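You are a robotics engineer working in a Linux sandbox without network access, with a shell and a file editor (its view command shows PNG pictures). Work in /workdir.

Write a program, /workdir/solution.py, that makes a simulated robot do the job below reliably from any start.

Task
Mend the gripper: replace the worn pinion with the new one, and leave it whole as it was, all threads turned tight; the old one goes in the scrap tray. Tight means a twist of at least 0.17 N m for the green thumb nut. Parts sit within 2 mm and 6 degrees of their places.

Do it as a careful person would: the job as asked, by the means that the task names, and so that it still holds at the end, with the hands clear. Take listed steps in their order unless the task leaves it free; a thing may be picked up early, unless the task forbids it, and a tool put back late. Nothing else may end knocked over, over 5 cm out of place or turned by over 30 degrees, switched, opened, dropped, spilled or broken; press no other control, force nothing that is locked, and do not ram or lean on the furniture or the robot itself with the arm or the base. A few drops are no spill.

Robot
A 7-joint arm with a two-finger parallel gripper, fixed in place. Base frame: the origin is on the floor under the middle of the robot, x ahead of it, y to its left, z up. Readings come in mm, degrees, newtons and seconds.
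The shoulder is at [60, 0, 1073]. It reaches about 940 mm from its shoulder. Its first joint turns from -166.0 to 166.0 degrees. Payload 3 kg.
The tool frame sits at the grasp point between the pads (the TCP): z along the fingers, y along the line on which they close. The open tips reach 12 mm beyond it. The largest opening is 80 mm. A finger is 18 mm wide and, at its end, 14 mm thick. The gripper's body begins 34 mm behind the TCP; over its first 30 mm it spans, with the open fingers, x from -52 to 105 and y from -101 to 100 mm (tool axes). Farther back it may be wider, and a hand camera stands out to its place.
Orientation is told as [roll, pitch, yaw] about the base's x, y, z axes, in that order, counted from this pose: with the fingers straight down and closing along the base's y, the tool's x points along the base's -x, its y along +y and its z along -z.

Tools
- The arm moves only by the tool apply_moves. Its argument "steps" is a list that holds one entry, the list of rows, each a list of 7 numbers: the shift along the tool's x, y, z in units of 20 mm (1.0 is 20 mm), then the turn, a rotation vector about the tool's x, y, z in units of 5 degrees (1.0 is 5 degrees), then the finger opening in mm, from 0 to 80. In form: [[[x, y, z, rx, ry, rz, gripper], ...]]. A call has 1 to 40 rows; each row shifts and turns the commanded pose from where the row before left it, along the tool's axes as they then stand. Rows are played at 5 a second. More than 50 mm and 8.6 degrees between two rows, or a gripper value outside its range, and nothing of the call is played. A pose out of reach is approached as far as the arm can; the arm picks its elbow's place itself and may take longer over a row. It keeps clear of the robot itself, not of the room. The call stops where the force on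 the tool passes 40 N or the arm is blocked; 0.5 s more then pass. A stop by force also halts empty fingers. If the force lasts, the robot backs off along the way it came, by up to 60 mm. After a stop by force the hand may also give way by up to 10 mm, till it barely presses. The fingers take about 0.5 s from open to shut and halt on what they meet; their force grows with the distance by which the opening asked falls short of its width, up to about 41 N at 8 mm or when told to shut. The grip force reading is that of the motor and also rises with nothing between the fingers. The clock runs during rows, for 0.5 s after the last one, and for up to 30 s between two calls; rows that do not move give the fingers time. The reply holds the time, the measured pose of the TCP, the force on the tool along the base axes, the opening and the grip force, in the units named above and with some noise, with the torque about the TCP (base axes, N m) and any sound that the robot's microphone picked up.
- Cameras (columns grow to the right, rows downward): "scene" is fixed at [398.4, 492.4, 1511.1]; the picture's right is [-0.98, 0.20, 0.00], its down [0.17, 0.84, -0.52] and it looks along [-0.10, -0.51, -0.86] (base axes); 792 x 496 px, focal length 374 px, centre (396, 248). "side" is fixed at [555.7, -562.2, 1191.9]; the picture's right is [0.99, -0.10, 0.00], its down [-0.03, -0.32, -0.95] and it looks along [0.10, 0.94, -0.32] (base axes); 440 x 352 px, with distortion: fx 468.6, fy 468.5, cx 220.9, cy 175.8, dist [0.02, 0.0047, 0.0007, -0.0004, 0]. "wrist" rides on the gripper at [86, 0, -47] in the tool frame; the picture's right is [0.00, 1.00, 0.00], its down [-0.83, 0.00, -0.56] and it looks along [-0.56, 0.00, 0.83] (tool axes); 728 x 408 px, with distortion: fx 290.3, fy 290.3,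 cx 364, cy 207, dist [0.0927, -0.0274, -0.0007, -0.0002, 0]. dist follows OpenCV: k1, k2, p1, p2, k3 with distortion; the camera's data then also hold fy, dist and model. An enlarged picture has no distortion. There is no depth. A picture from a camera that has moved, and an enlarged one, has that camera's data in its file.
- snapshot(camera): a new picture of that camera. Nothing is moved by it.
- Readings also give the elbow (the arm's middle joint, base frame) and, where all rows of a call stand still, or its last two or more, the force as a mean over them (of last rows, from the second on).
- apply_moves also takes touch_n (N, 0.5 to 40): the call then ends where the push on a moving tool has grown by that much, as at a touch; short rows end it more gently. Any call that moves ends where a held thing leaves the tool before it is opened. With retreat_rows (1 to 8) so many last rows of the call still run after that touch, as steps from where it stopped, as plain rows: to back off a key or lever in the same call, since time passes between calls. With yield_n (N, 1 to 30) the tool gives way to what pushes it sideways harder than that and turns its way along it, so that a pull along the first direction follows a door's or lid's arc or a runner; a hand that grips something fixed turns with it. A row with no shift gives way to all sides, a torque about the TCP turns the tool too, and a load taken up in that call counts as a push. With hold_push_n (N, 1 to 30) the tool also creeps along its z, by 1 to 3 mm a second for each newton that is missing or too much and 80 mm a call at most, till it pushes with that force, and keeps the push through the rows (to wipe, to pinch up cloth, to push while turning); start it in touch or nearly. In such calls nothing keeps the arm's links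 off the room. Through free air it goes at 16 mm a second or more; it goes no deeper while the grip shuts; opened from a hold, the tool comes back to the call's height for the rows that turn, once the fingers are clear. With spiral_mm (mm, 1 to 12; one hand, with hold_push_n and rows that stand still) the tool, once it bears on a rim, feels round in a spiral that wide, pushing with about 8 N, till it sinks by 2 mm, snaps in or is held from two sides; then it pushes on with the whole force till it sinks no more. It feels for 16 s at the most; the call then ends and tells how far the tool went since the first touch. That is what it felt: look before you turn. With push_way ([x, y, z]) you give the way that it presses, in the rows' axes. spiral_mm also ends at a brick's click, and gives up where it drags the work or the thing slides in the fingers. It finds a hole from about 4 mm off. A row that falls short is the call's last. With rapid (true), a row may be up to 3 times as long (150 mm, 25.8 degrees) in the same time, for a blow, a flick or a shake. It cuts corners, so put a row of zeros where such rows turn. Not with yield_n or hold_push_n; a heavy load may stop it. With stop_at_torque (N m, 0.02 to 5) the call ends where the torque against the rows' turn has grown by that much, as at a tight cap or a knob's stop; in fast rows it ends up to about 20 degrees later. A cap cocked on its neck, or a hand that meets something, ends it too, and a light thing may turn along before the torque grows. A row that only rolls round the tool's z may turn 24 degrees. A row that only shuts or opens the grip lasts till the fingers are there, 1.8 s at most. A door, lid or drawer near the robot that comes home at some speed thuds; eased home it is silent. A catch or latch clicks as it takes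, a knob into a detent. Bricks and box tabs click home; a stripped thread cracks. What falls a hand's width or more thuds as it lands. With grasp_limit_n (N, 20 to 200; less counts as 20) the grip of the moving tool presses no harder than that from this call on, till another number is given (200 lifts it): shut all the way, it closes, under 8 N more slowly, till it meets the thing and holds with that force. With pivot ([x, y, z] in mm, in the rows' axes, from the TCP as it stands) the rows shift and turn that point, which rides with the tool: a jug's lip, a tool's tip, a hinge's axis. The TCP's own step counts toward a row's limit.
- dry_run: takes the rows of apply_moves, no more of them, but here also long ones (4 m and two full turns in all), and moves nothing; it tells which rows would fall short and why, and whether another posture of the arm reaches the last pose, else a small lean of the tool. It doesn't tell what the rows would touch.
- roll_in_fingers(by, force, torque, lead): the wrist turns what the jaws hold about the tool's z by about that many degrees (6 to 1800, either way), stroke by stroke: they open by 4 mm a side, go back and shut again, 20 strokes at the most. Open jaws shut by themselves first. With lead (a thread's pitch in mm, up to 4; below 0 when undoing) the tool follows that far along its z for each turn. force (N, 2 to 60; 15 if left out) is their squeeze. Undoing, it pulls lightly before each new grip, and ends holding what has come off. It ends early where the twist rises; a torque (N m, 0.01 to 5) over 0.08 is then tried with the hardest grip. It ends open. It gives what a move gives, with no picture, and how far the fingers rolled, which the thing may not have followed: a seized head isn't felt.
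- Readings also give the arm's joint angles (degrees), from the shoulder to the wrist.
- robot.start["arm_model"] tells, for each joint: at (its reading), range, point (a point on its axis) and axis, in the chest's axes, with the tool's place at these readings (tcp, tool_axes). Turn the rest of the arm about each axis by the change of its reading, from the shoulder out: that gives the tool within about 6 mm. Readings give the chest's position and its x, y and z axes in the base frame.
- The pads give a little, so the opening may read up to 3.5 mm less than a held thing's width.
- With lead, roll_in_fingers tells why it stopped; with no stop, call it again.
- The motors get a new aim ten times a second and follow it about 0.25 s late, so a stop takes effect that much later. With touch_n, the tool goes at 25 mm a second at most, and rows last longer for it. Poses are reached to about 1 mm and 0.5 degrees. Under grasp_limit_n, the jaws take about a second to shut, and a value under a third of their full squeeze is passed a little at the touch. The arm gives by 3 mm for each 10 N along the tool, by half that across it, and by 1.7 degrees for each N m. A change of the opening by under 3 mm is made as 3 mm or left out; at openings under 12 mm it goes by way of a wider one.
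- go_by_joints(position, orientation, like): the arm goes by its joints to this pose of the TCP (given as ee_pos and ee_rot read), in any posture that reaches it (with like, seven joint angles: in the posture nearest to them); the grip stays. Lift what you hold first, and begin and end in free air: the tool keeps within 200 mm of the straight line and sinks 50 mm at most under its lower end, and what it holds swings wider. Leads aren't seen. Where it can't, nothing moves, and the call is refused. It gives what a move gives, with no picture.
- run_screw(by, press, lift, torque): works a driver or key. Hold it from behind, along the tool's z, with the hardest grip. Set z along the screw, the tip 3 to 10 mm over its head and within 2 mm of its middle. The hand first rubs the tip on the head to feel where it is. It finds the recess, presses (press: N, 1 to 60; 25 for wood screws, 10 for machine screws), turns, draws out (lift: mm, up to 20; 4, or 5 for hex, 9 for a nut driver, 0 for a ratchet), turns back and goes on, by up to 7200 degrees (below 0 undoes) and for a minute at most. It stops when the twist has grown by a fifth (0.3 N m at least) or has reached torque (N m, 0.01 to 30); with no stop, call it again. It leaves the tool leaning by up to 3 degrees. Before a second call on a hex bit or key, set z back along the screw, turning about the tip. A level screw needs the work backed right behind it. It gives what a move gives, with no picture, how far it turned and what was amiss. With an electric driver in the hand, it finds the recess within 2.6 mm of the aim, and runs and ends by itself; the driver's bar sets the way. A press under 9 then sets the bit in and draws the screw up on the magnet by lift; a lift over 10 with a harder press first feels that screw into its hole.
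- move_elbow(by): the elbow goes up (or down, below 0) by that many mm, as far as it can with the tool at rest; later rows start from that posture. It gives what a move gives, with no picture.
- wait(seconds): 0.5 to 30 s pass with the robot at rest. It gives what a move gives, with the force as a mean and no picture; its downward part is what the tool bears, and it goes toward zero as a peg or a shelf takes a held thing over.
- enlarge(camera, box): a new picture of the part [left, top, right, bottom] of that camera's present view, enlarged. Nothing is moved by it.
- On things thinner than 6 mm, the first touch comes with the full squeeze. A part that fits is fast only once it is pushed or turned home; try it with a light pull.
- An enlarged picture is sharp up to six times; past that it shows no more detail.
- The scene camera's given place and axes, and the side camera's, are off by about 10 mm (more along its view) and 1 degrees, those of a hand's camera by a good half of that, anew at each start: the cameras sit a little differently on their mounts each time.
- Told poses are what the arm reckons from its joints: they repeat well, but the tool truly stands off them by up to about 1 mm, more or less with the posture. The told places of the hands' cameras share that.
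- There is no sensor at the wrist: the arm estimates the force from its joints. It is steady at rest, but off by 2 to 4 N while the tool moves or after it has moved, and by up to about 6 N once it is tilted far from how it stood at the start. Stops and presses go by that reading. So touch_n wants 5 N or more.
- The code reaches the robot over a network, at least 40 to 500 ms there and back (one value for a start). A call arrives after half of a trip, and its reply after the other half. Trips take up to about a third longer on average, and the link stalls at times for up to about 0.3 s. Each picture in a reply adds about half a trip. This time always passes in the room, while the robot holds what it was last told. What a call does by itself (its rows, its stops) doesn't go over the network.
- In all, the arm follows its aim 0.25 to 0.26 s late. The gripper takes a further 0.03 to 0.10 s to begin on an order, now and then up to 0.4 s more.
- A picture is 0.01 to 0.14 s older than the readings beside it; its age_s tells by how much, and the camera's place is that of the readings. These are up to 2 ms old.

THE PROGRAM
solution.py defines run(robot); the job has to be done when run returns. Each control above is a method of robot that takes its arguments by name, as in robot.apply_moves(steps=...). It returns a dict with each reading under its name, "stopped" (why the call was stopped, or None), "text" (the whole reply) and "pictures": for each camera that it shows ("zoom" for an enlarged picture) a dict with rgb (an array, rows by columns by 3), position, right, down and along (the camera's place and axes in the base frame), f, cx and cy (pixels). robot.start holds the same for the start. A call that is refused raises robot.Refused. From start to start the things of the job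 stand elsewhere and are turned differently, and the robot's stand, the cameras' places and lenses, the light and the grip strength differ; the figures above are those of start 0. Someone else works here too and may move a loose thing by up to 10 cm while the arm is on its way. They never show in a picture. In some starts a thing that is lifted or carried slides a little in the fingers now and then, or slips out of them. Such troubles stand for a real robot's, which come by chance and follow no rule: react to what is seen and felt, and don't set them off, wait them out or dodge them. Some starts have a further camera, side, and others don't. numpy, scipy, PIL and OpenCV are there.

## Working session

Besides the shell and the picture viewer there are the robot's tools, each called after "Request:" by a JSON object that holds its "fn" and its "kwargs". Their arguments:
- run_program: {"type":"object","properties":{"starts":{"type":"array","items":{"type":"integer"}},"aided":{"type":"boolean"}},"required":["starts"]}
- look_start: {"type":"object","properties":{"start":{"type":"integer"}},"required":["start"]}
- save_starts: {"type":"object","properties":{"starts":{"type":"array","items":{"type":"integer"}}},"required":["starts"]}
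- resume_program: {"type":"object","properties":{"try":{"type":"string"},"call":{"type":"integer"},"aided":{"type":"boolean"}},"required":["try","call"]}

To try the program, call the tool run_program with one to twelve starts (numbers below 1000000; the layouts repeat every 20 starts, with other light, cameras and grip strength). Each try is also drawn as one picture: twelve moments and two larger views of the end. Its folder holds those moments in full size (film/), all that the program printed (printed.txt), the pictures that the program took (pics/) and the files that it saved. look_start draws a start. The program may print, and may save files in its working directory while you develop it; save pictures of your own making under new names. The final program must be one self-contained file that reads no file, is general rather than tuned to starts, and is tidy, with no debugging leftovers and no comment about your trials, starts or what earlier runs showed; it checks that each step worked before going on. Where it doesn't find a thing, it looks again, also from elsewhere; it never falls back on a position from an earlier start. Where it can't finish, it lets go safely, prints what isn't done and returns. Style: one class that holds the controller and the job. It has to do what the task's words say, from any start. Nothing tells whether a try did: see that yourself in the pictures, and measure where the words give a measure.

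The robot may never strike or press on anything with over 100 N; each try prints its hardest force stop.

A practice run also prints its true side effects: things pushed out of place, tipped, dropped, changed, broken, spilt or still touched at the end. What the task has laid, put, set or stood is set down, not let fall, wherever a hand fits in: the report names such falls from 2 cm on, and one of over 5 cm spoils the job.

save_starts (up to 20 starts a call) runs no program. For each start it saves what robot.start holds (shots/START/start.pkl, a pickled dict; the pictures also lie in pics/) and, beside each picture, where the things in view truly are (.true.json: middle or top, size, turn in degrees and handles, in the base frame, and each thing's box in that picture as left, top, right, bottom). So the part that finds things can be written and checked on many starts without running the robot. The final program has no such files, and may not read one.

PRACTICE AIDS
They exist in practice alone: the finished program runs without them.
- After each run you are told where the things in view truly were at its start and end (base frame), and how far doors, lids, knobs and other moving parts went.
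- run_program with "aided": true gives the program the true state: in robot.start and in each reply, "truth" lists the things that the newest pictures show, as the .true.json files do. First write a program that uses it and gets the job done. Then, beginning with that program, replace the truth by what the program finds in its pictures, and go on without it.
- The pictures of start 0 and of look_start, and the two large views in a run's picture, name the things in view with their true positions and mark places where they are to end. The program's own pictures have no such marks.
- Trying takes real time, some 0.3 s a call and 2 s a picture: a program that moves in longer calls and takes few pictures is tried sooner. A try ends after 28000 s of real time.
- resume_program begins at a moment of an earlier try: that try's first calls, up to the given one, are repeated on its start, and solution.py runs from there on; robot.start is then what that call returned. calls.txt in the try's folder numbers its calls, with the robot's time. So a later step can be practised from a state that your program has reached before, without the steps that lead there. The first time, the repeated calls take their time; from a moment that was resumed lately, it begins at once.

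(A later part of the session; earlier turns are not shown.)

View /workdir/v/all_scene.png

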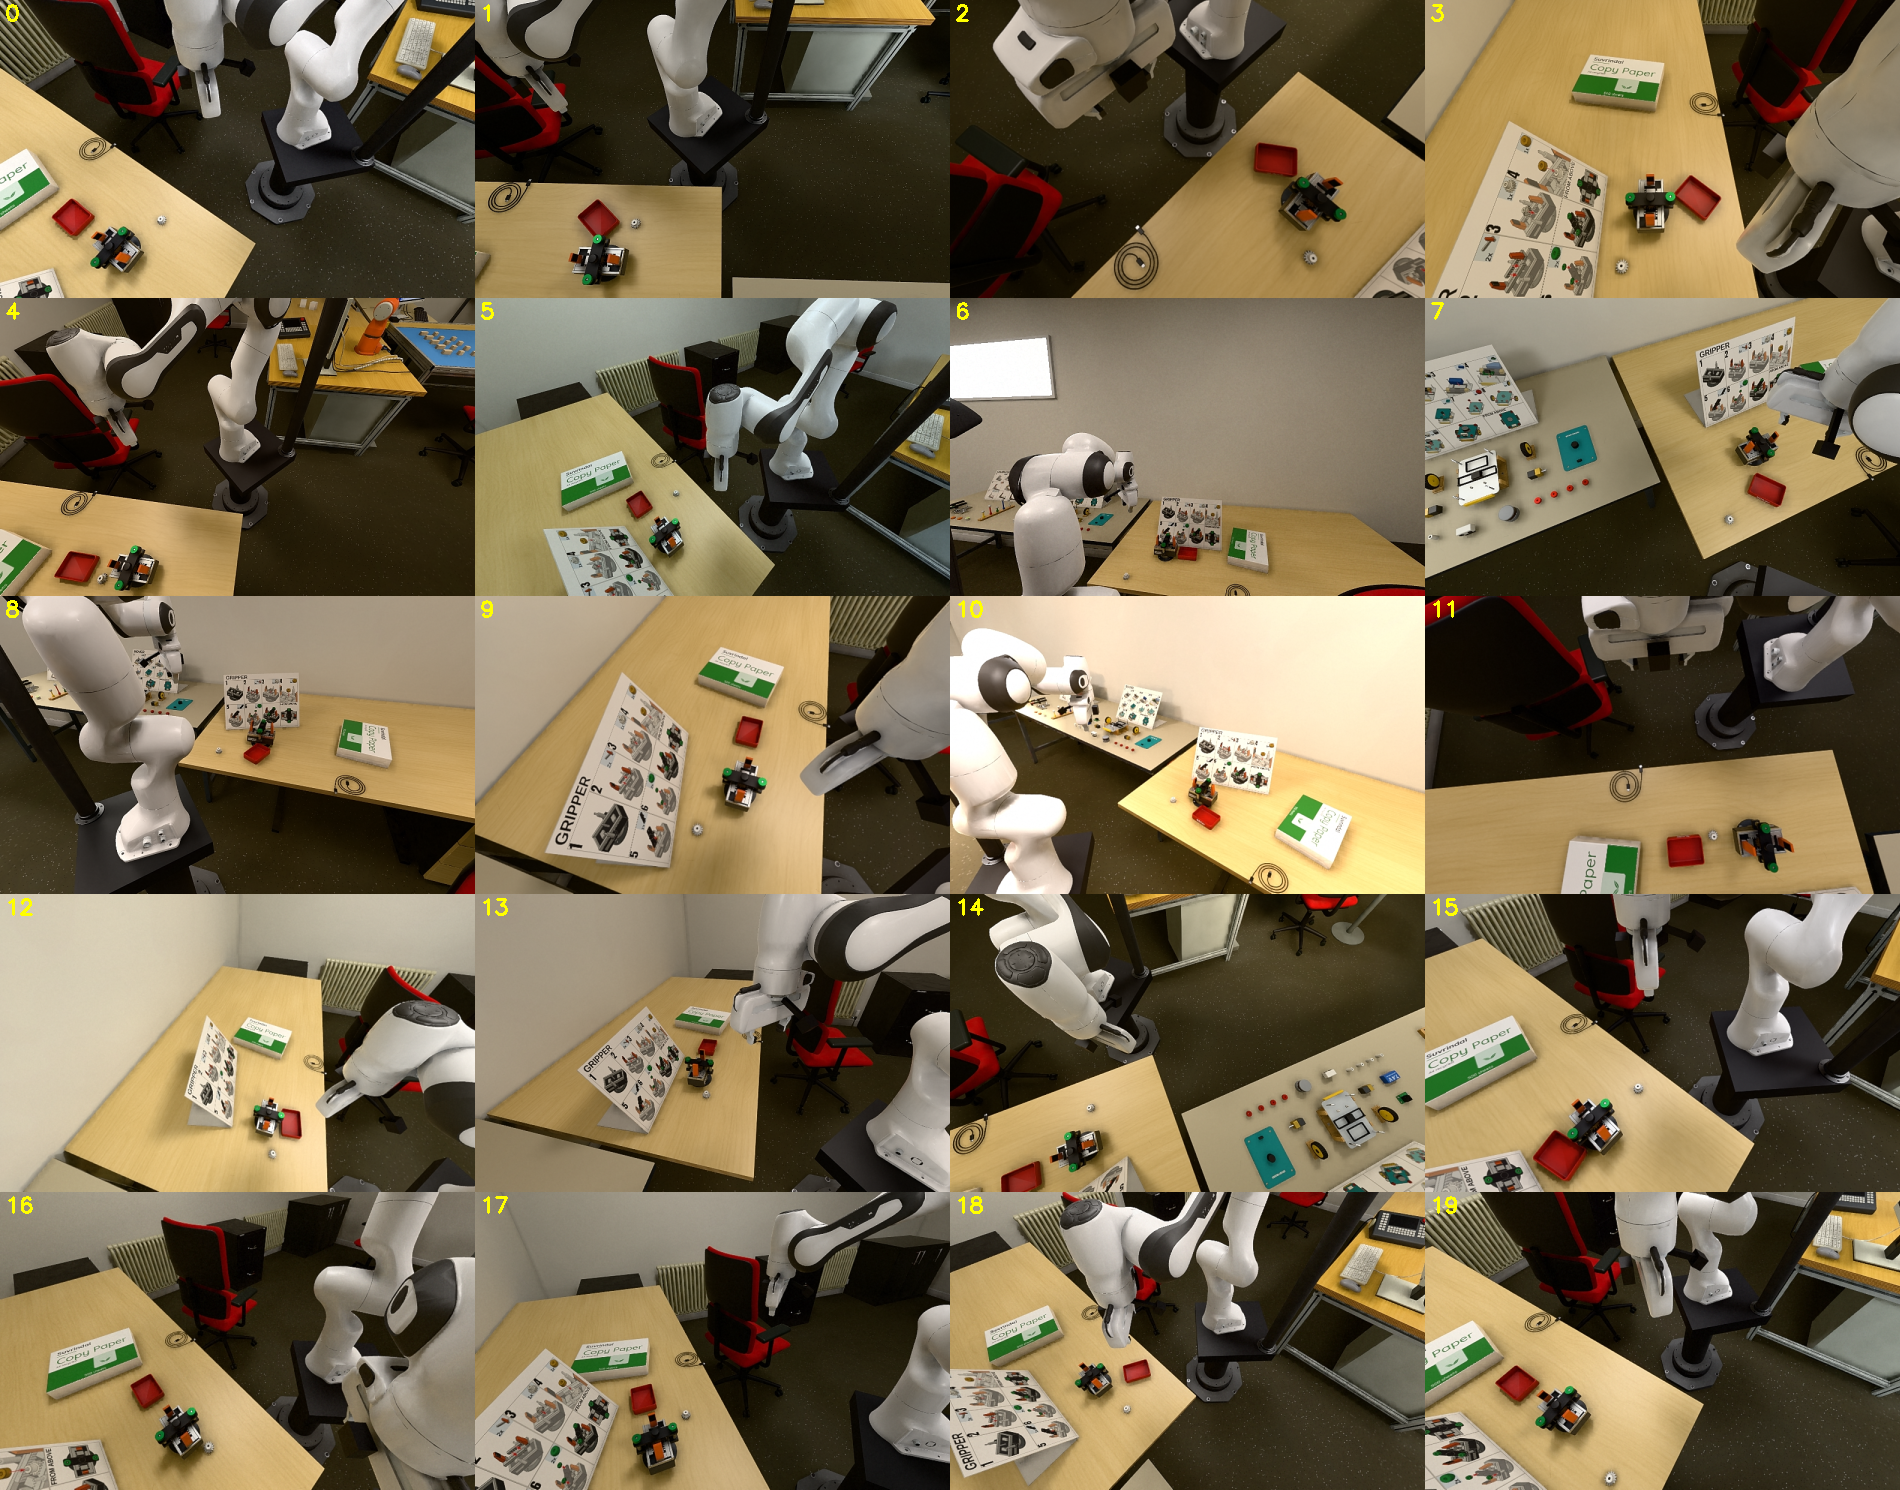

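View /workdir/v/all_side.png

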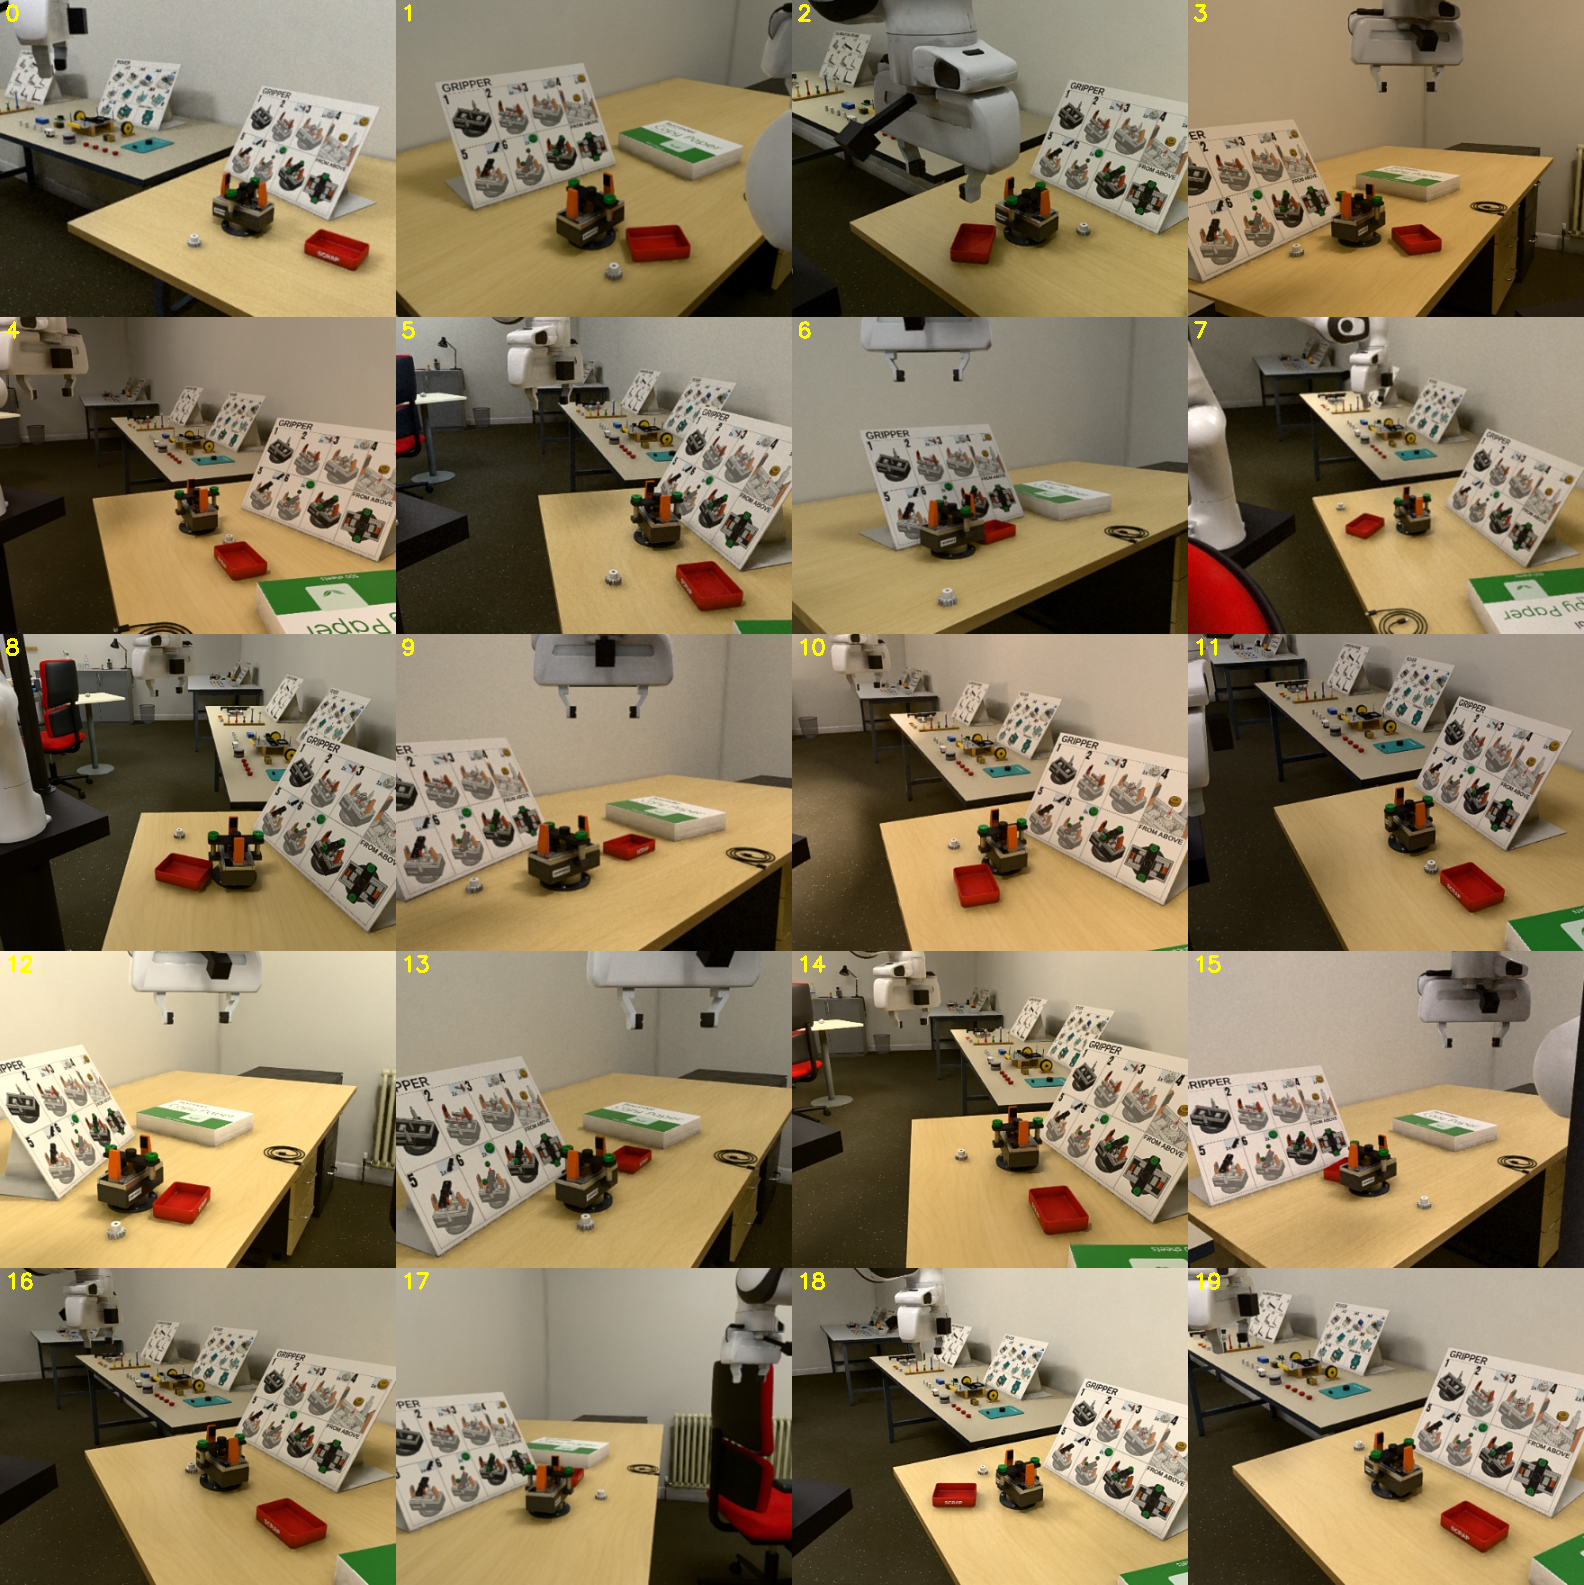

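View /workdir/v/all_wrist.png

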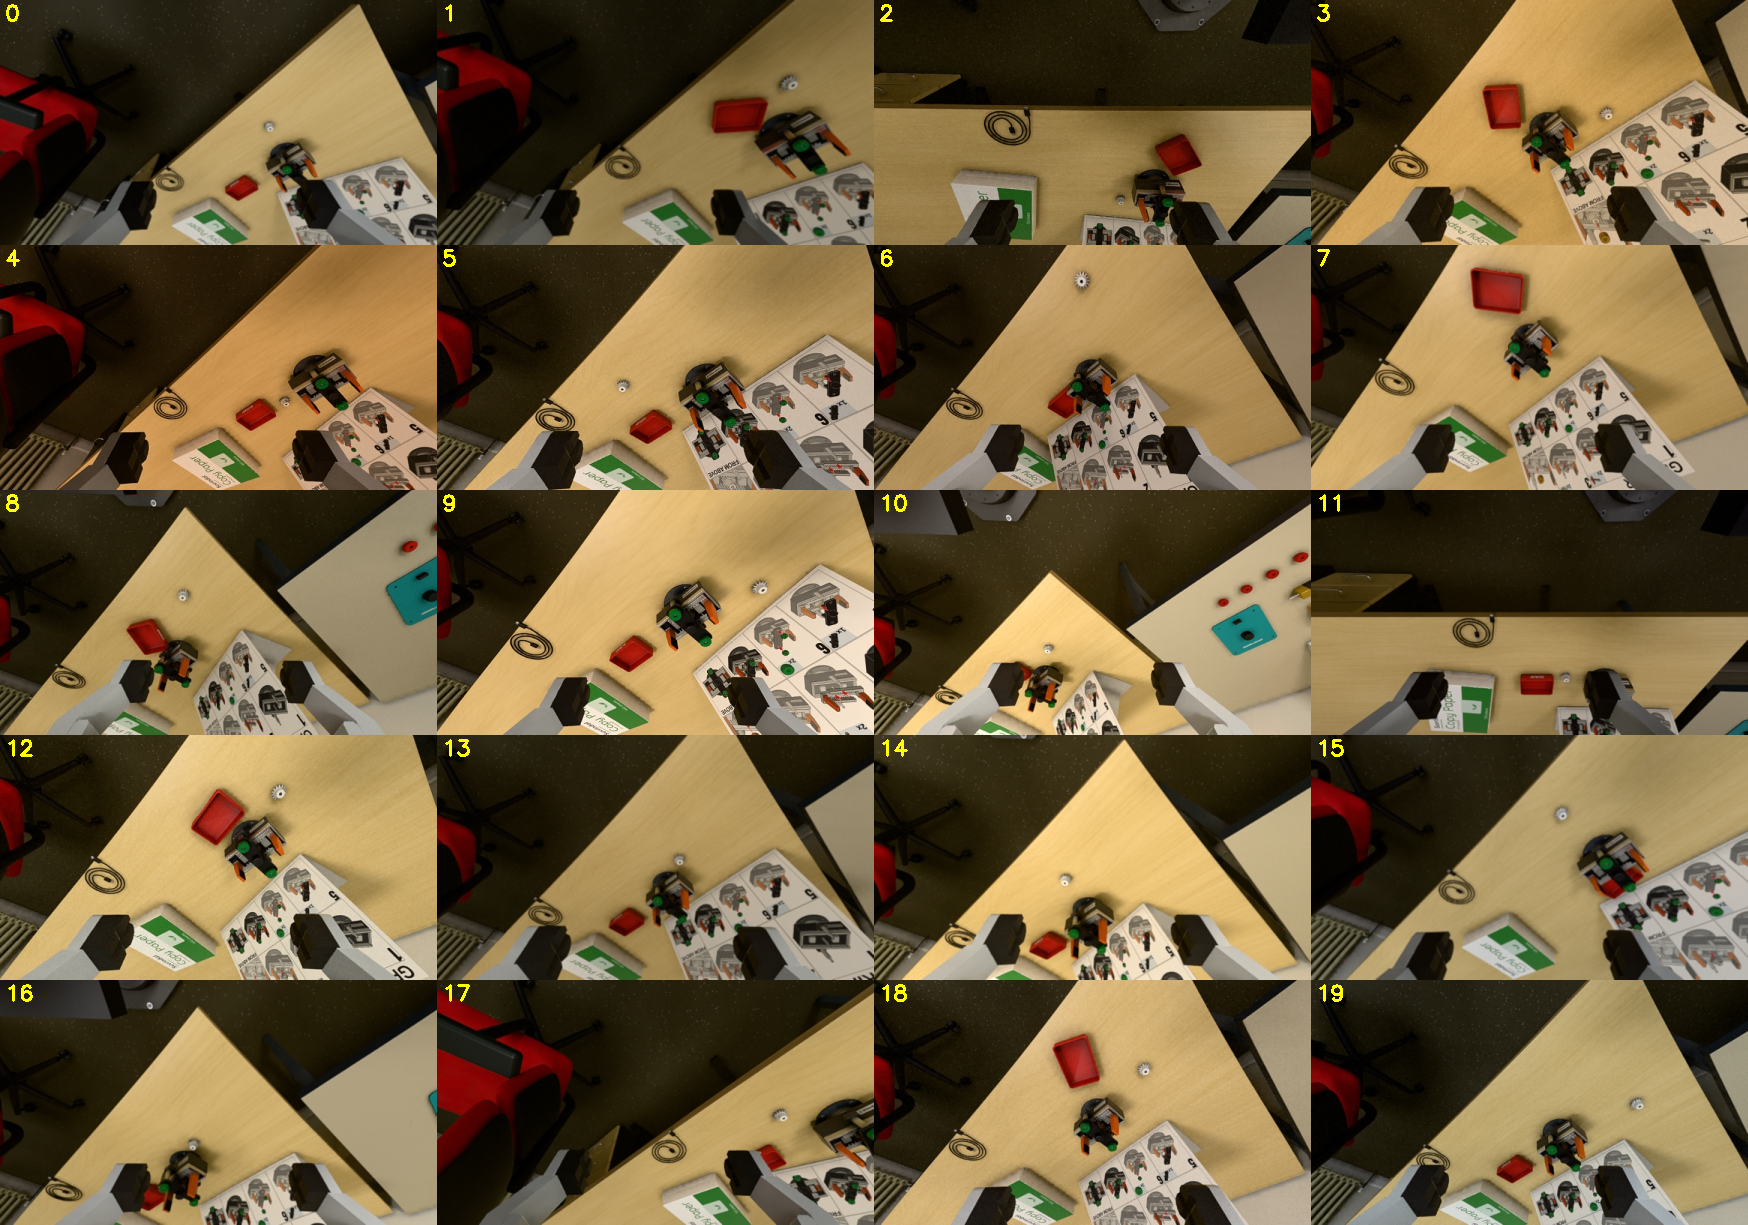

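```bash
cd /workdir; cat > lib.py <<'EOF'
import numpy as np, cv2, pickle
from scipy.spatial.transform import Rotation as Rot
R0=np.diag([-1.,1.,-1.])
def rmat(rpy): return Rot.from_euler('xyz',rpy,degrees=True).as_matrix()@R0
class Arm:
    def __init__(s,robot):
        s.r=robot; s.last=robot.start; s.p=np.array(s.last['ee_pos'],float); s.R=rmat(s.last['ee_rot']); s.g=80.
        s.n=0
    def log(s,tag,r):
        s.last=r
        print(tag,'|',r['text'].replace('\n','; ')[:900] if s.verbose else ' '.join(f"{k}={r.get(k)}" for k in ('t','ee_pos','ee_rot','contact_force','moment','grip_width','finger_force','stopped')))
    verbose=True
    def sync(s):
        s.p=np.array(s.last['ee_pos'],float); s.R=rmat(s.last['ee_rot'])
    def rows(s,p,R,g,step=40,ang=8,n=None):
        d=np.array(p,float)-s.p; rv=Rot.from_matrix(s.R.T@R).as_rotvec()
        if n is None: n=max(1,int(np.ceil(max(np.linalg.norm(d)/step,np.degrees(np.linalg.norm(rv))/ang))))
        out=[];Rc=s.R
        for i in range(n):
            out.append([*(Rc.T@d/n/20),*(np.degrees(rv)/n/5),g]); Rc=Rc@Rot.from_rotvec(rv/n).as_matrix()
        return [[float(x) for x in r] for r in out]
    def go(s,p=None,R=None,g=None,step=40,ang=8,hold=0,tag='go',**kw):
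        p=s.p if p is None else np.array(p,float); R=s.R if R is None else R; g=s.g if g is None else g
        rows=s.rows(p,R,g,step,ang)+[[0,0,0,0,0,0,g]]*hold
        for i in range(0,len(rows),40):
            r=s.r.apply_moves(steps=[rows[i:i+40]],**kw); s.log(tag,r)
            if r['stopped']: break
        s.g=g
        if r['stopped']: s.sync()
        else: s.p=p;s.R=R
        return r
    def keep(s,name,pic):
        cv2.imwrite(name+'.png',pic['rgb'][...,::-1])
        pickle.dump(dict(pic=pic,pos=s.last['ee_pos'],rot=s.last['ee_rot'],truth=s.last.get('truth')),open(name+'.pkl','wb'))
    def snap(s,name,cam='wrist'):
        r=s.r.snapshot(camera=cam); s.last=r; s.keep(name,r['pictures'][cam]); return r['pictures'][cam]
    def zoom(s,name,box,cam='wrist'):
        r=s.r.enlarge(camera=cam,box=[int(b) for b in box]); s.last=r; s.keep(name,r['pictures']['zoom']); return r['pictures']['zoom']
def proj(pic,P):
    d=np.array(P,float)-pic['position']; x=d@pic['right']/(d@pic['along']); y=d@pic['down']/(d@pic['along'])
    k=pic.get('dist')
    if k is not None:
        r2=x*x+y*y; f=1+k[0]*r2+k[1]*r2*r2; x,y=x*f,y*f
    return np.array([pic['cx']+pic['f']*x,pic['cy']+pic['f']*y])
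EOF
cat > e1.py <<'EOF'
def run(robot):
    a=Arm(robot)
    print(robot.start['truth'])
    T=robot.start['truth']
    T=T['things'] if isinstance(T,dict) else T
    b=[t for t in T if t['name']=='gripper bridge'][0]
    c=np.array(b['centre']); yaw=b['yaw']+90
    Rz=lambda y:Rot.from_euler('z',y,degrees=True).as_matrix()
    u=Rz(yaw)@[1,0,0]
    # look at the board
    a.go(c-u*60+[0,0,230],rmat([0,-25,yaw]))
    print(a.last['pictures'].keys())
    p=a.snap('board')
    a.zoom('board_z1',[150,60,370,230]); a.zoom('board_z2',[350,60,570,230])
    a.zoom('board_z3',[150,180,370,350]); a.zoom('board_z4',[350,180,570,350])
    for i,(dy,off,h,pitch) in enumerate([(0,20,80,0),(0,90,110,30),(-60,10,80,0),(60,10,80,0),(0,-70,40,-20)]):
        R=rmat([0,pitch,yaw+dy]); uu=Rz(yaw+dy)@[1,0,0]
        if i==4: a.go(c+uu*off+[0,0,110],R)
        a.go(c+uu*off*(1 if i!=1 else 0.3)+[0,0,h],R)
        p=a.snap(f'v{i}')
        q=proj(p,c-[0,0,15])
        a.zoom(f'v{i}_z',[q[0]-160,max(0,q[1]-130),q[0]+160,min(408,q[1]+130)])
EOF
cat lib.py e1.py > solution.py
```

```text
(no output)
```

Request:
{"fn": "run_program", "kwargs": {"starts": [1], "aided": true}}

```text
start 1: the program crashed; ended at 3 s after 2 calls; force stops 0; side effects: none; picture: runs/002_start1/film.png
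truly, at the start (base frame, mm): gripper jaw middle [575.0, 221.0, 811.0], turned -45.0 degrees; gripper jaw middle [549.0, 225.0, 811.0], turned 135.0 degrees; pinion middle [436.0, 186.0, 731.0], turned 126.0 degrees; gripper bridge middle [562.0, 223.0, 810.0], turned -45.0 degrees; green thumb nut middle [528.0, 189.0, 822.0], turned -45.0 degrees; green thumb nut middle [596.0, 257.0, 822.0], turned -45.0 degrees; worn pinion middle [562.0, 223.0, 789.0], turned -45.0 degrees; scrap top [513.0, 98.0, 724.0], turned 95.0 degrees; scrap tray middle [513.0, 98.0, 734.0], turned 95.0 degrees; USB cable connector middle [629.0, -195.0, 723.0], turned -135.0 degrees
truly, at the end (base frame, mm): gripper jaw middle [575.0, 221.0, 811.0], turned -45.0 degrees; gripper jaw middle [549.0, 225.0, 811.0], turned 135.0 degrees; pinion middle [436.0, 186.0, 731.0], turned 126.0 degrees; gripper bridge middle [562.0, 223.0, 810.0], turned -45.0 degrees; green thumb nut middle [528.0, 189.0, 822.0], turned -45.0 degrees; green thumb nut middle [596.0, 257.0, 822.0], turned -45.0 degrees; worn pinion middle [562.0, 223.0, 789.0], turned -45.0 degrees; scrap top [513.0, 98.0, 724.0], turned 95.0 degrees; scrap tray middle [513.0, 98.0, 734.0], turned 95.0 degrees
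94.0, 38.0, 66.0], 'yaw': -45.0, 'tilt': 0, 'foot_top_z': [778.0, 844.0]}, {'name': 'gripper jaw', 'centre': [549.0, 225.0, 811.0], 'size': [94.0, 38.0, 66.0], 'yaw': 135.0, 'tilt': 0, 'foot_top_z': [778.0, 844.0]}, {'name': 'pinion', 'centre': [436.0, 186.0, 731.0], 'size': [31.0, 32.0, 22.0], 'yaw': 126.0, 'tilt': 0, 'foot_top_z': [720.0, 742.0]}, {'name': 'gripper bridge', 'centre': [562.0, 223.0, 810.0], 'size': [32.0, 120.0, 39.0], 'yaw': -45.0, 'tilt': 0, 'foot_top_z': [790.0, 830.0]}, {'name': 'green thumb nut', 'centre': [528.0, 189.0, 822.0], 'size': [24.0, 24.0, 13.0], 'yaw': -45.0, 'tilt': 0, 'foot_top_z': [816.0, 829.0]}, {'name': 'green thumb nut', 'centre': [596.0, 257.0, 822.0], 'size': [24.0, 24.0, 13.0], 'yaw': -45.0, 'tilt': 0, 'foot_top_z': [816.0, 829.0]}, {'name': 'worn pinion', 'centre': [562.0, 223.0, 789.0], 'size': [31.0, 32.0, 22.0], 'yaw': -45.0, 'tilt': 0, 'foot_top_z': [778.0, 800.0]}, {'name': 'scrap', 'top': [513.0, 98.0, 724.0], 'size': [104.0, 74.0], 'yaw': 95.0}, {'name': 'scrap tray', 'centre': [513.0, 98.0, 734.0], 'size': [110.0, 80.0, 28.0], 'yaw': 95.0, 'tilt': 0, 'foot_top_z': [720.0, 748.0]}, {'name': 'USB cable connector', 'centre': [629.0, -195.0, 723.0], 'size': [25.0, 12.0, 6.0], 'yaw': -135.0, 'tilt': 0, 'foot_top_z': [720.0, 726.0]}]
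go | t: 2.3; ee_pos: [519.0, 181.0, 1040.0]; ee_rot: [0.1, -24.8, 44.7]; contact_force: [-2.7, 0.2, 1.2]; moment: [-0.04, 0.16, -0.24]; grip_width: 79.9; finger_force: 0.1; joint angles: [17.7, -15.1, 3.3, 147.5, 24.2, 26.7, -43.3]; elbow: [55.9, 4.1, 1400.1]; joints allow a turn about the tool's z of: [190.0, -230.0]; chest position: [-0.0, 0.2, 1072.9]; chest axes: [[1.0, 0.0, 0.0], [0.0, 1.0, -0.0001], [0.0, 0.0001, 1.0]]
dict_keys([])
Traceback (most recent call last):
  File "solution.py", line 57, in run
    p=a.snap('board')
  File "solution.py", line 36, in snap
    r=s.r.snapshot(camera=cam); s.last=r; s.keep(name,r['pictures'][cam]); return r['pictures'][cam]
                                          ~~~~~~^^^^^^^^^^^^^^^^^^^^^^^^^
  File "solution.py", line 34, in keep
    pickle.dump(dict(pic=pic,pos=s.last['ee_pos'],rot=s.last['ee_rot'],truth=s.last.get('truth')),open(name+'.pkl','wb'))
                                 ~~~~~~^^^^^^^^^^
KeyError: 'ee_pos'
```

```bash
cd /workdir; sed -i "s/r=s.r.snapshot(camera=cam); s.last=r; s.keep(name,r\['pictures'\]\[cam\])/r=s.r.snapshot(camera=cam); s.tr=r.get('truth'); s.keep(name,r['pictures'][cam])/; s/box=\[int(b) for b in box\]); s.last=r;/box=[int(b) for b in box]); s.tr=r.get('truth');/; s/truth=s.last.get('truth')/truth=s.tr/" lib.py; cat lib.py e1.py > solution.py; ls -R runs
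```

```text
runs:
002_start1

runs/002_start1:
board.png
calls.txt
film
film.png
pics
printed.txt
solution.py

runs/002_start1/film:
00_0s.png
01_0s.png
02_0s.png
03_0s.png
04_0s.png
05_0s.png
06_3s.png
07_3s.png
08_3s.png
09_3s.png
10_3s.png
11_3s.png

runs/002_start1/pics:
000_scene.json
000_scene.png
000_side.json
000_side.png
000_wrist.json
000_wrist.png
002_wrist.json
002_wrist.png
```

Request:
{"fn": "run_program", "kwargs": {"starts": [1], "aided": true}}

```text
start 1: the program ran to its end; ended at 20 s after 22 calls; force stops 0; side effects: none; picture: runs/003_start1/film.png
truly, at the start (base frame, mm): gripper jaw middle [575.0, 221.0, 811.0], turned -45.0 degrees; gripper jaw middle [549.0, 225.0, 811.0], turned 135.0 degrees; pinion middle [436.0, 186.0, 731.0], turned 126.0 degrees; gripper bridge middle [562.0, 223.0, 810.0], turned -45.0 degrees; green thumb nut middle [528.0, 189.0, 822.0], turned -45.0 degrees; green thumb nut middle [596.0, 257.0, 822.0], turned -45.0 degrees; worn pinion middle [562.0, 223.0, 789.0], turned -45.0 degrees; scrap top [513.0, 98.0, 724.0], turned 95.0 degrees; scrap tray middle [513.0, 98.0, 734.0], turned 95.0 degrees; USB cable connector middle [629.0, -195.0, 723.0], turned -135.0 degrees
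truly, at the end (base frame, mm): gripper jaw middle [575.0, 221.0, 811.0], turned -45.0 degrees; gripper jaw middle [549.0, 225.0, 811.0], turned 135.0 degrees; pinion middle [436.0, 186.0, 731.0], turned 126.0 degrees; gripper bridge middle [562.0, 223.0, 810.0], turned -45.0 degrees; green thumb nut middle [528.0, 189.0, 822.0], turned -45.0 degrees; green thumb nut middle [596.0, 257.0, 822.0], turned -45.0 degrees; worn pinion middle [562.0, 223.0, 789.0], turned -45.0 degrees; scrap top [513.0, 98.0, 724.0], turned 95.0 degrees; scrap tray middle [513.0, 98.0, 734.0], turned 95.0 degrees; gripper leaflet middle [873.0, 372.0, 853.0], turned -54.0 degrees; USB cable connector middle [629.0, -195.0, 723.0], turned -135.0 degrees; USB cable connector middle [704.0, -187.0, 723.0], turned 45.0 degrees; USB cable middle [707.0, -198.0, 722.0]
6.6, 890.2]; ee_rot: [-0.2, 0.0, 45.0]; contact_force: [0.1, -0.4, 0.6]; moment: [-0.01, 0.05, -0.13]; grip_width: 79.9; finger_force: 0.2; joint angles: [18.6, 18.3, 6.1, 123.6, -3.4, 38.3, -18.0]; elbow: [225.1, 64.8, 1346.9]; joints allow a turn about the tool's z of: [180.0, -220.0]; chest position: [-0.1, 0.1, 1072.9]; chest axes: [[1.0, 0.0, 0.0001], [0.0, 1.0, 0.0], [-0.0001, 0.0, 1.0]]
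go | t: 7.7; ee_pos: [581.5, 242.3, 920.5]; ee_rot: [0.2, 29.7, 44.9]; contact_force: [0.8, -0.4, 0.4]; moment: [-0.07, 0.16, 0.19]; grip_width: 79.9; finger_force: 0.2; joint angles: [24.2, 31.5, 4.2, 94.2, -10.2, 83.3, -12.7]; elbow: [272.0, 101.9, 1298.9]; joints allow a turn about the tool's z of: [140.0, -220.0]; chest position: [-0.0, 0.1, 1072.9]; chest axes: [[1.0, 0.0, 0.0], [0.0, 1.0, 0.0], [0.0, 0.0, 1.0]]
go | t: 10.7; ee_pos: [571.3, 220.7, 890.1]; ee_rot: [0.0, 0.0, -15.3]; contact_force: [1.0, -1.2, 0.8]; moment: [0.06, 0.29, 0.11]; grip_width: 79.9; finger_force: 0.0; joint angles: [25.9, 16.7, -2.5, 125.9, 1.2, 37.3, 37.8]; elbow: [214.3, 70.9, 1352.0]; joints allow a turn about the tool's z of: [120.0, -280.0]; chest position: [-0.0, 0.1, 1072.9]; chest axes: [[1.0, 0.0, 0.0], [0.0, 1.0, 0.0], [0.0, 0.0, 1.0]]
go | t: 15.2; ee_pos: [559.3, 232.6, 889.8]; ee_rot: [0.2, 0.2, 105.3]; contact_force: [0.0, -2.1, 1.3]; moment: [0.15, 0.16, 0.05]; grip_width: 79.9; finger_force: 0.1; joint angles: [9.4, 16.6, 15.5, 126.9, -7.5, 37.5, -75.0]; elbow: [220.9, 49.1, 1353.0]; joints allow a turn about the tool's z of: [240.0, -170.0]; chest position: [-0.0, 0.1, 1072.9]; chest axes: [[1.0, 0.0, 0.0], [0.0, 1.0, 0.0], [0.0, 0.0, 1.0]]
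go | t: 18.1; ee_pos: [512.5, 173.4, 920.6]; ee_rot: [0.0, -20.3, 45.0]; contact_force: [-1.2, -0.9, 1.1]; moment: [-0.12, 0.09, 0.1]; grip_width: 79.9; finger_force: 0.1; joint angles: [5.3, 0.2, 18.2, 150.1, 34.1, 12.9, -53.6]; elbow: [137.0, 33.0, 1389.1]; joints allow a turn about the tool's z of: [170.0, -150.0]; chest position: [-0.1, 0.1, 1072.9]; chest axes: [[1.0, 0.0, 0.0], [0.0, 1.0, 0.0], [0.0, 0.0, 1.0]]
go | t: 19.2; ee_pos: [512.6, 174.1, 849.8]; ee_rot: [-0.1, -20.2, 45.2]; contact_force: [-1.5, 0.2, 1.1]; moment: [-0.05, 0.14, 0.11]; grip_width: 79.9; finger_force: 0.0; joint angles: [2.3, 13.5, 24.0, 147.3, 47.7, 1.9, -67.9]; elbow: [206.0, 38.9, 1363.0]; joints allow a turn about the tool's z of: [200.0, -230.0]; chest position: [-0.0, 0.1, 1072.9]; chest axes: [[1.0, 0.0, 0.0], [0.0, 1.0, 0.0], [0.0, 0.0, 1.0]]
```

```bash
cd /workdir; cat > mont.py <<'EOF'
import sys,cv2,numpy as np
# usage: mont.py out cols width gamma files...
out,cols,w,gam=sys.argv[1],int(sys.argv[2]),int(sys.argv[3]),float(sys.argv[4])
ims=[]
for f in sys.argv[5:]:
    i=cv2.imread(f); i=cv2.resize(i,(w,int(i.shape[0]*w/i.shape[1])),interpolation=cv2.INTER_AREA if w<i.shape[1] else cv2.INTER_CUBIC)
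    i=(255*(i/255.)**gam).astype(np.uint8)
    cv2.putText(i,f.split('/')[-1][:-4] if len(set(x.split('/')[1] for x in sys.argv[5:] if '/' in x))<2 else f.split('/')[1][4:]+' '+f.split('/')[-1][:-4],(4,14),0,0.45,(255,255,0),1); ims.append(i)
h=max(i.shape[0] for i in ims)
ims=[np.pad(i,((0,h-i.shape[0]),(0,0),(0,0))) for i in ims]
while len(ims)%cols: ims.append(np.zeros_like(ims[0]))
cv2.imwrite(out,np.vstack([np.hstack(ims[r:r+cols]) for r in range(0,len(ims),cols)]))
EOF
cd runs/003_start1; python3 -c "
import cv2,glob
for f in sorted(glob.glob('*.png')): print(f,cv2.imread(f).shape)"; cat pics/003_zoom.json; cd ../..; python3 mont.py v/a.png 2 800 0.8 runs/003_start1/board_z{4,3,2,1}.png; python3 mont.py v/b.png 3 640 0.6 runs/003_start1/v?_z.png runs/003_start1/v0.png
```

```text
board.png (408, 728, 3)
board_z1.png (409, 728, 3)
board_z2.png (409, 728, 3)
board_z3.png (409, 728, 3)
board_z4.png (409, 728, 3)
film.png (1000, 1280, 3)
v0.png (408, 728, 3)
v0_z.png (409, 728, 3)
v1.png (408, 728, 3)
v1_z.png (409, 728, 3)
v2.png (408, 728, 3)
v2_z.png (409, 728, 3)
v3.png (408, 728, 3)
v3_z.png (409, 728, 3)
v4.png (408, 728, 3)
v4_z.png (409, 728, 3)
{"position": [449.8, 111.2, 1047.3], "right": [-0.7099, 0.7043, -0.0005], "down": [0.3603, 0.3639, 0.859], "along": [0.6051, 0.6096, -0.512], "f": 711.5, "cx": 608.6, "cy": 352.3, "age_s": 0.023}
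```

View /workdir/v/a.png

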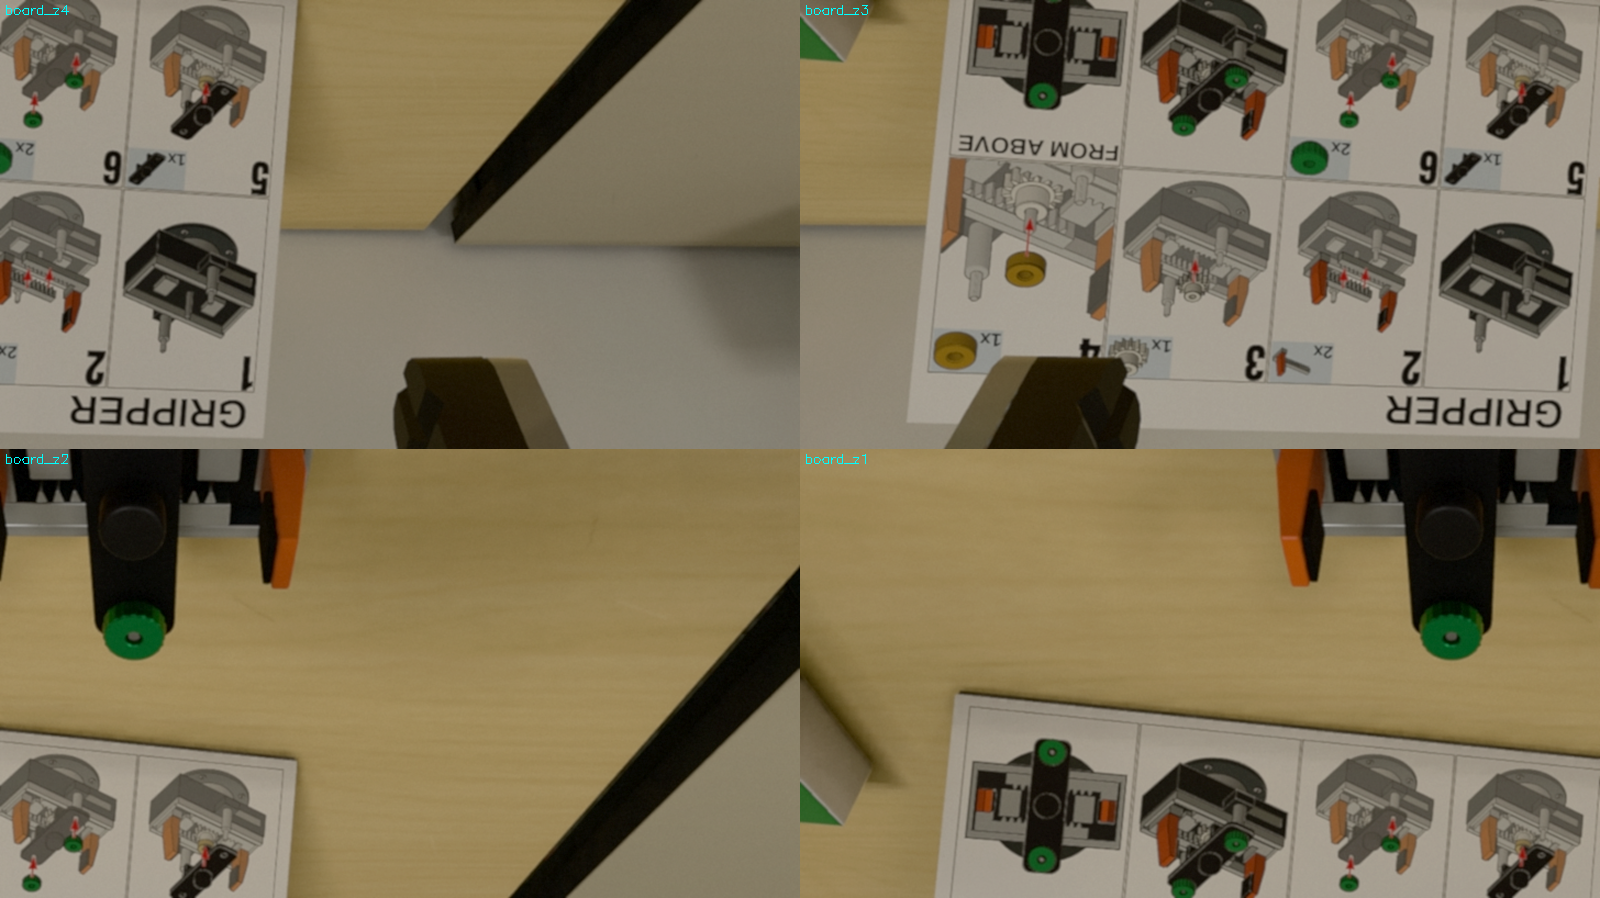

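View /workdir/v/b.png

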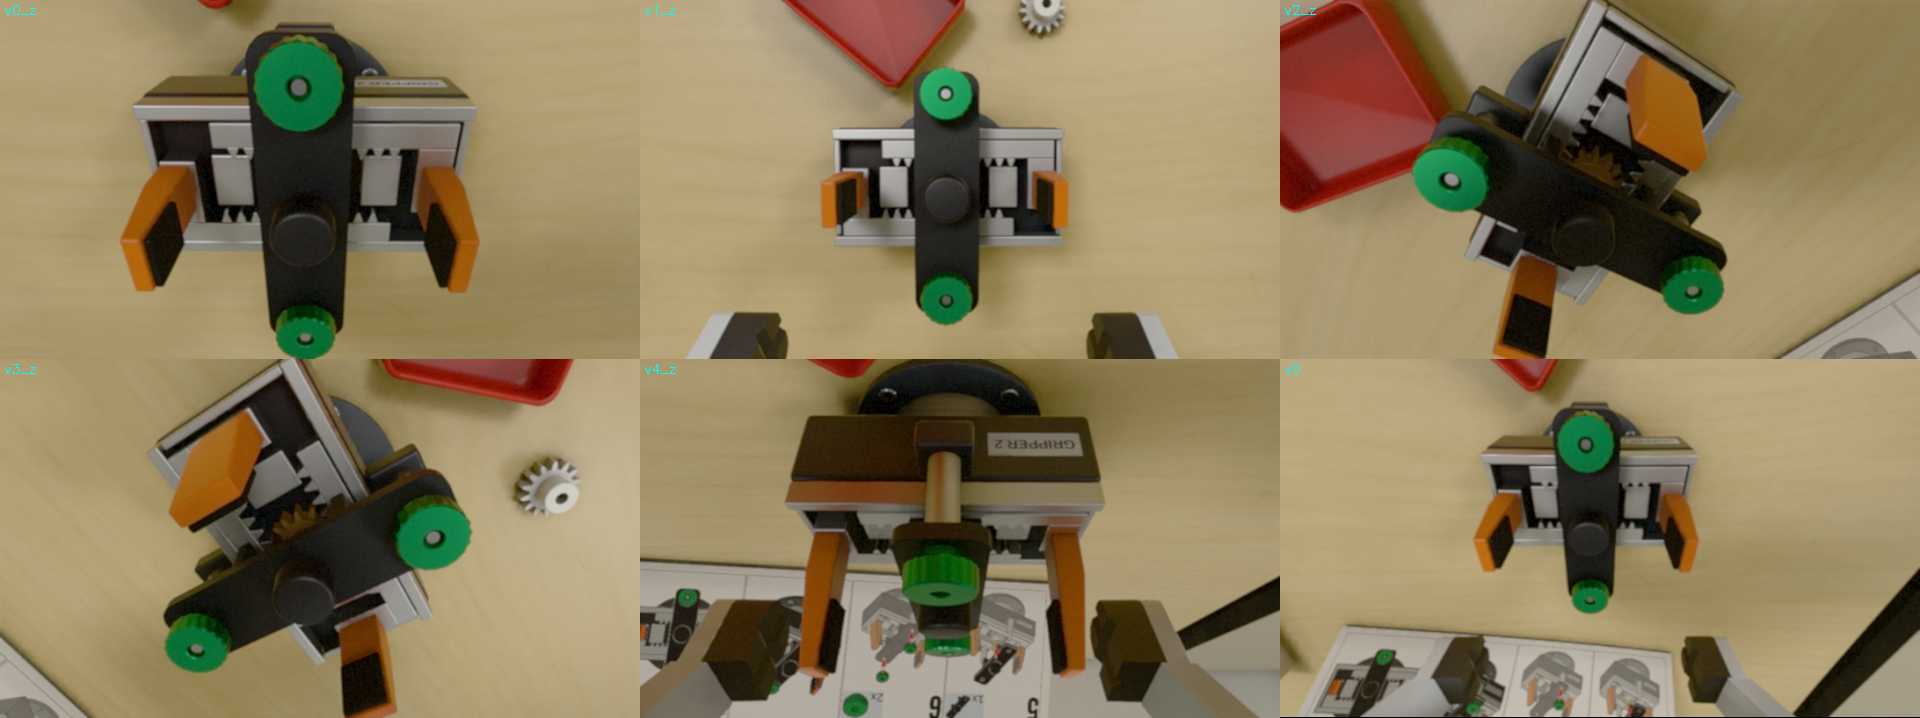

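```bash
cd /workdir; cat > e2.py <<'EOF'
def run(robot):
    a=Arm(robot)
    T=robot.start['truth']
    b=[t for t in T if t['name']=='gripper bridge'][0]
    c=np.array(b['centre']); yaw=b['yaw']+90
    Rz=lambda y:Rot.from_euler('z',y,degrees=True).as_matrix()
    u=Rz(yaw)@[1,0,0]
    a.verbose=False
    a.go(c+u*60+[0,0,200],rmat([0,-25,yaw]))
    p=a.snap('board')
    for i,x in enumerate(range(100,520,110)):
        for j,y in enumerate((100,200)):
            a.zoom(f'board_z{i}{j}',[x,y,x+200,y+112])
    side=robot.start['pictures']['side']
    d=side['along']; ys=np.degrees(np.arctan2(d[1],d[0]))
    print(ys)
    for i,dy in enumerate((0,90)):
        a.go(c+[0,0,70],rmat([0,0,ys+dy]),g=40)
        q=proj(side,c+[0,0,70])
        a.zoom(f'hand{i}',[q[0]-90,q[1]-70,q[0]+90,q[1]+90],cam='side')
    q=proj(side,c-[0,0,20])
    a.zoom(f'asm',[q[0]-50,q[1]-45,q[0]+50,q[1]+45],cam='side')
    a.verbose=True
    a.go(c-u*48+[0,0,70],rmat([0,0,yaw]),g=36)
    a.go(c-u*48+[0,0,20],step=10,touch_n=8)
    a.snap('atnut')
    a.go(g=0,hold=3,grasp_limit_n=20)
    a.snap('atnut2')
    a.go(g=34,hold=2)
    r=robot.roll_in_fingers(by=-1800,force=20,lead=-1.0,torque=0.5); a.log('roll',r)
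    a.snap('rolled')
    print(a.tr)
EOF
cat lib.py e2.py > solution.py
```

```text
(no output)
```

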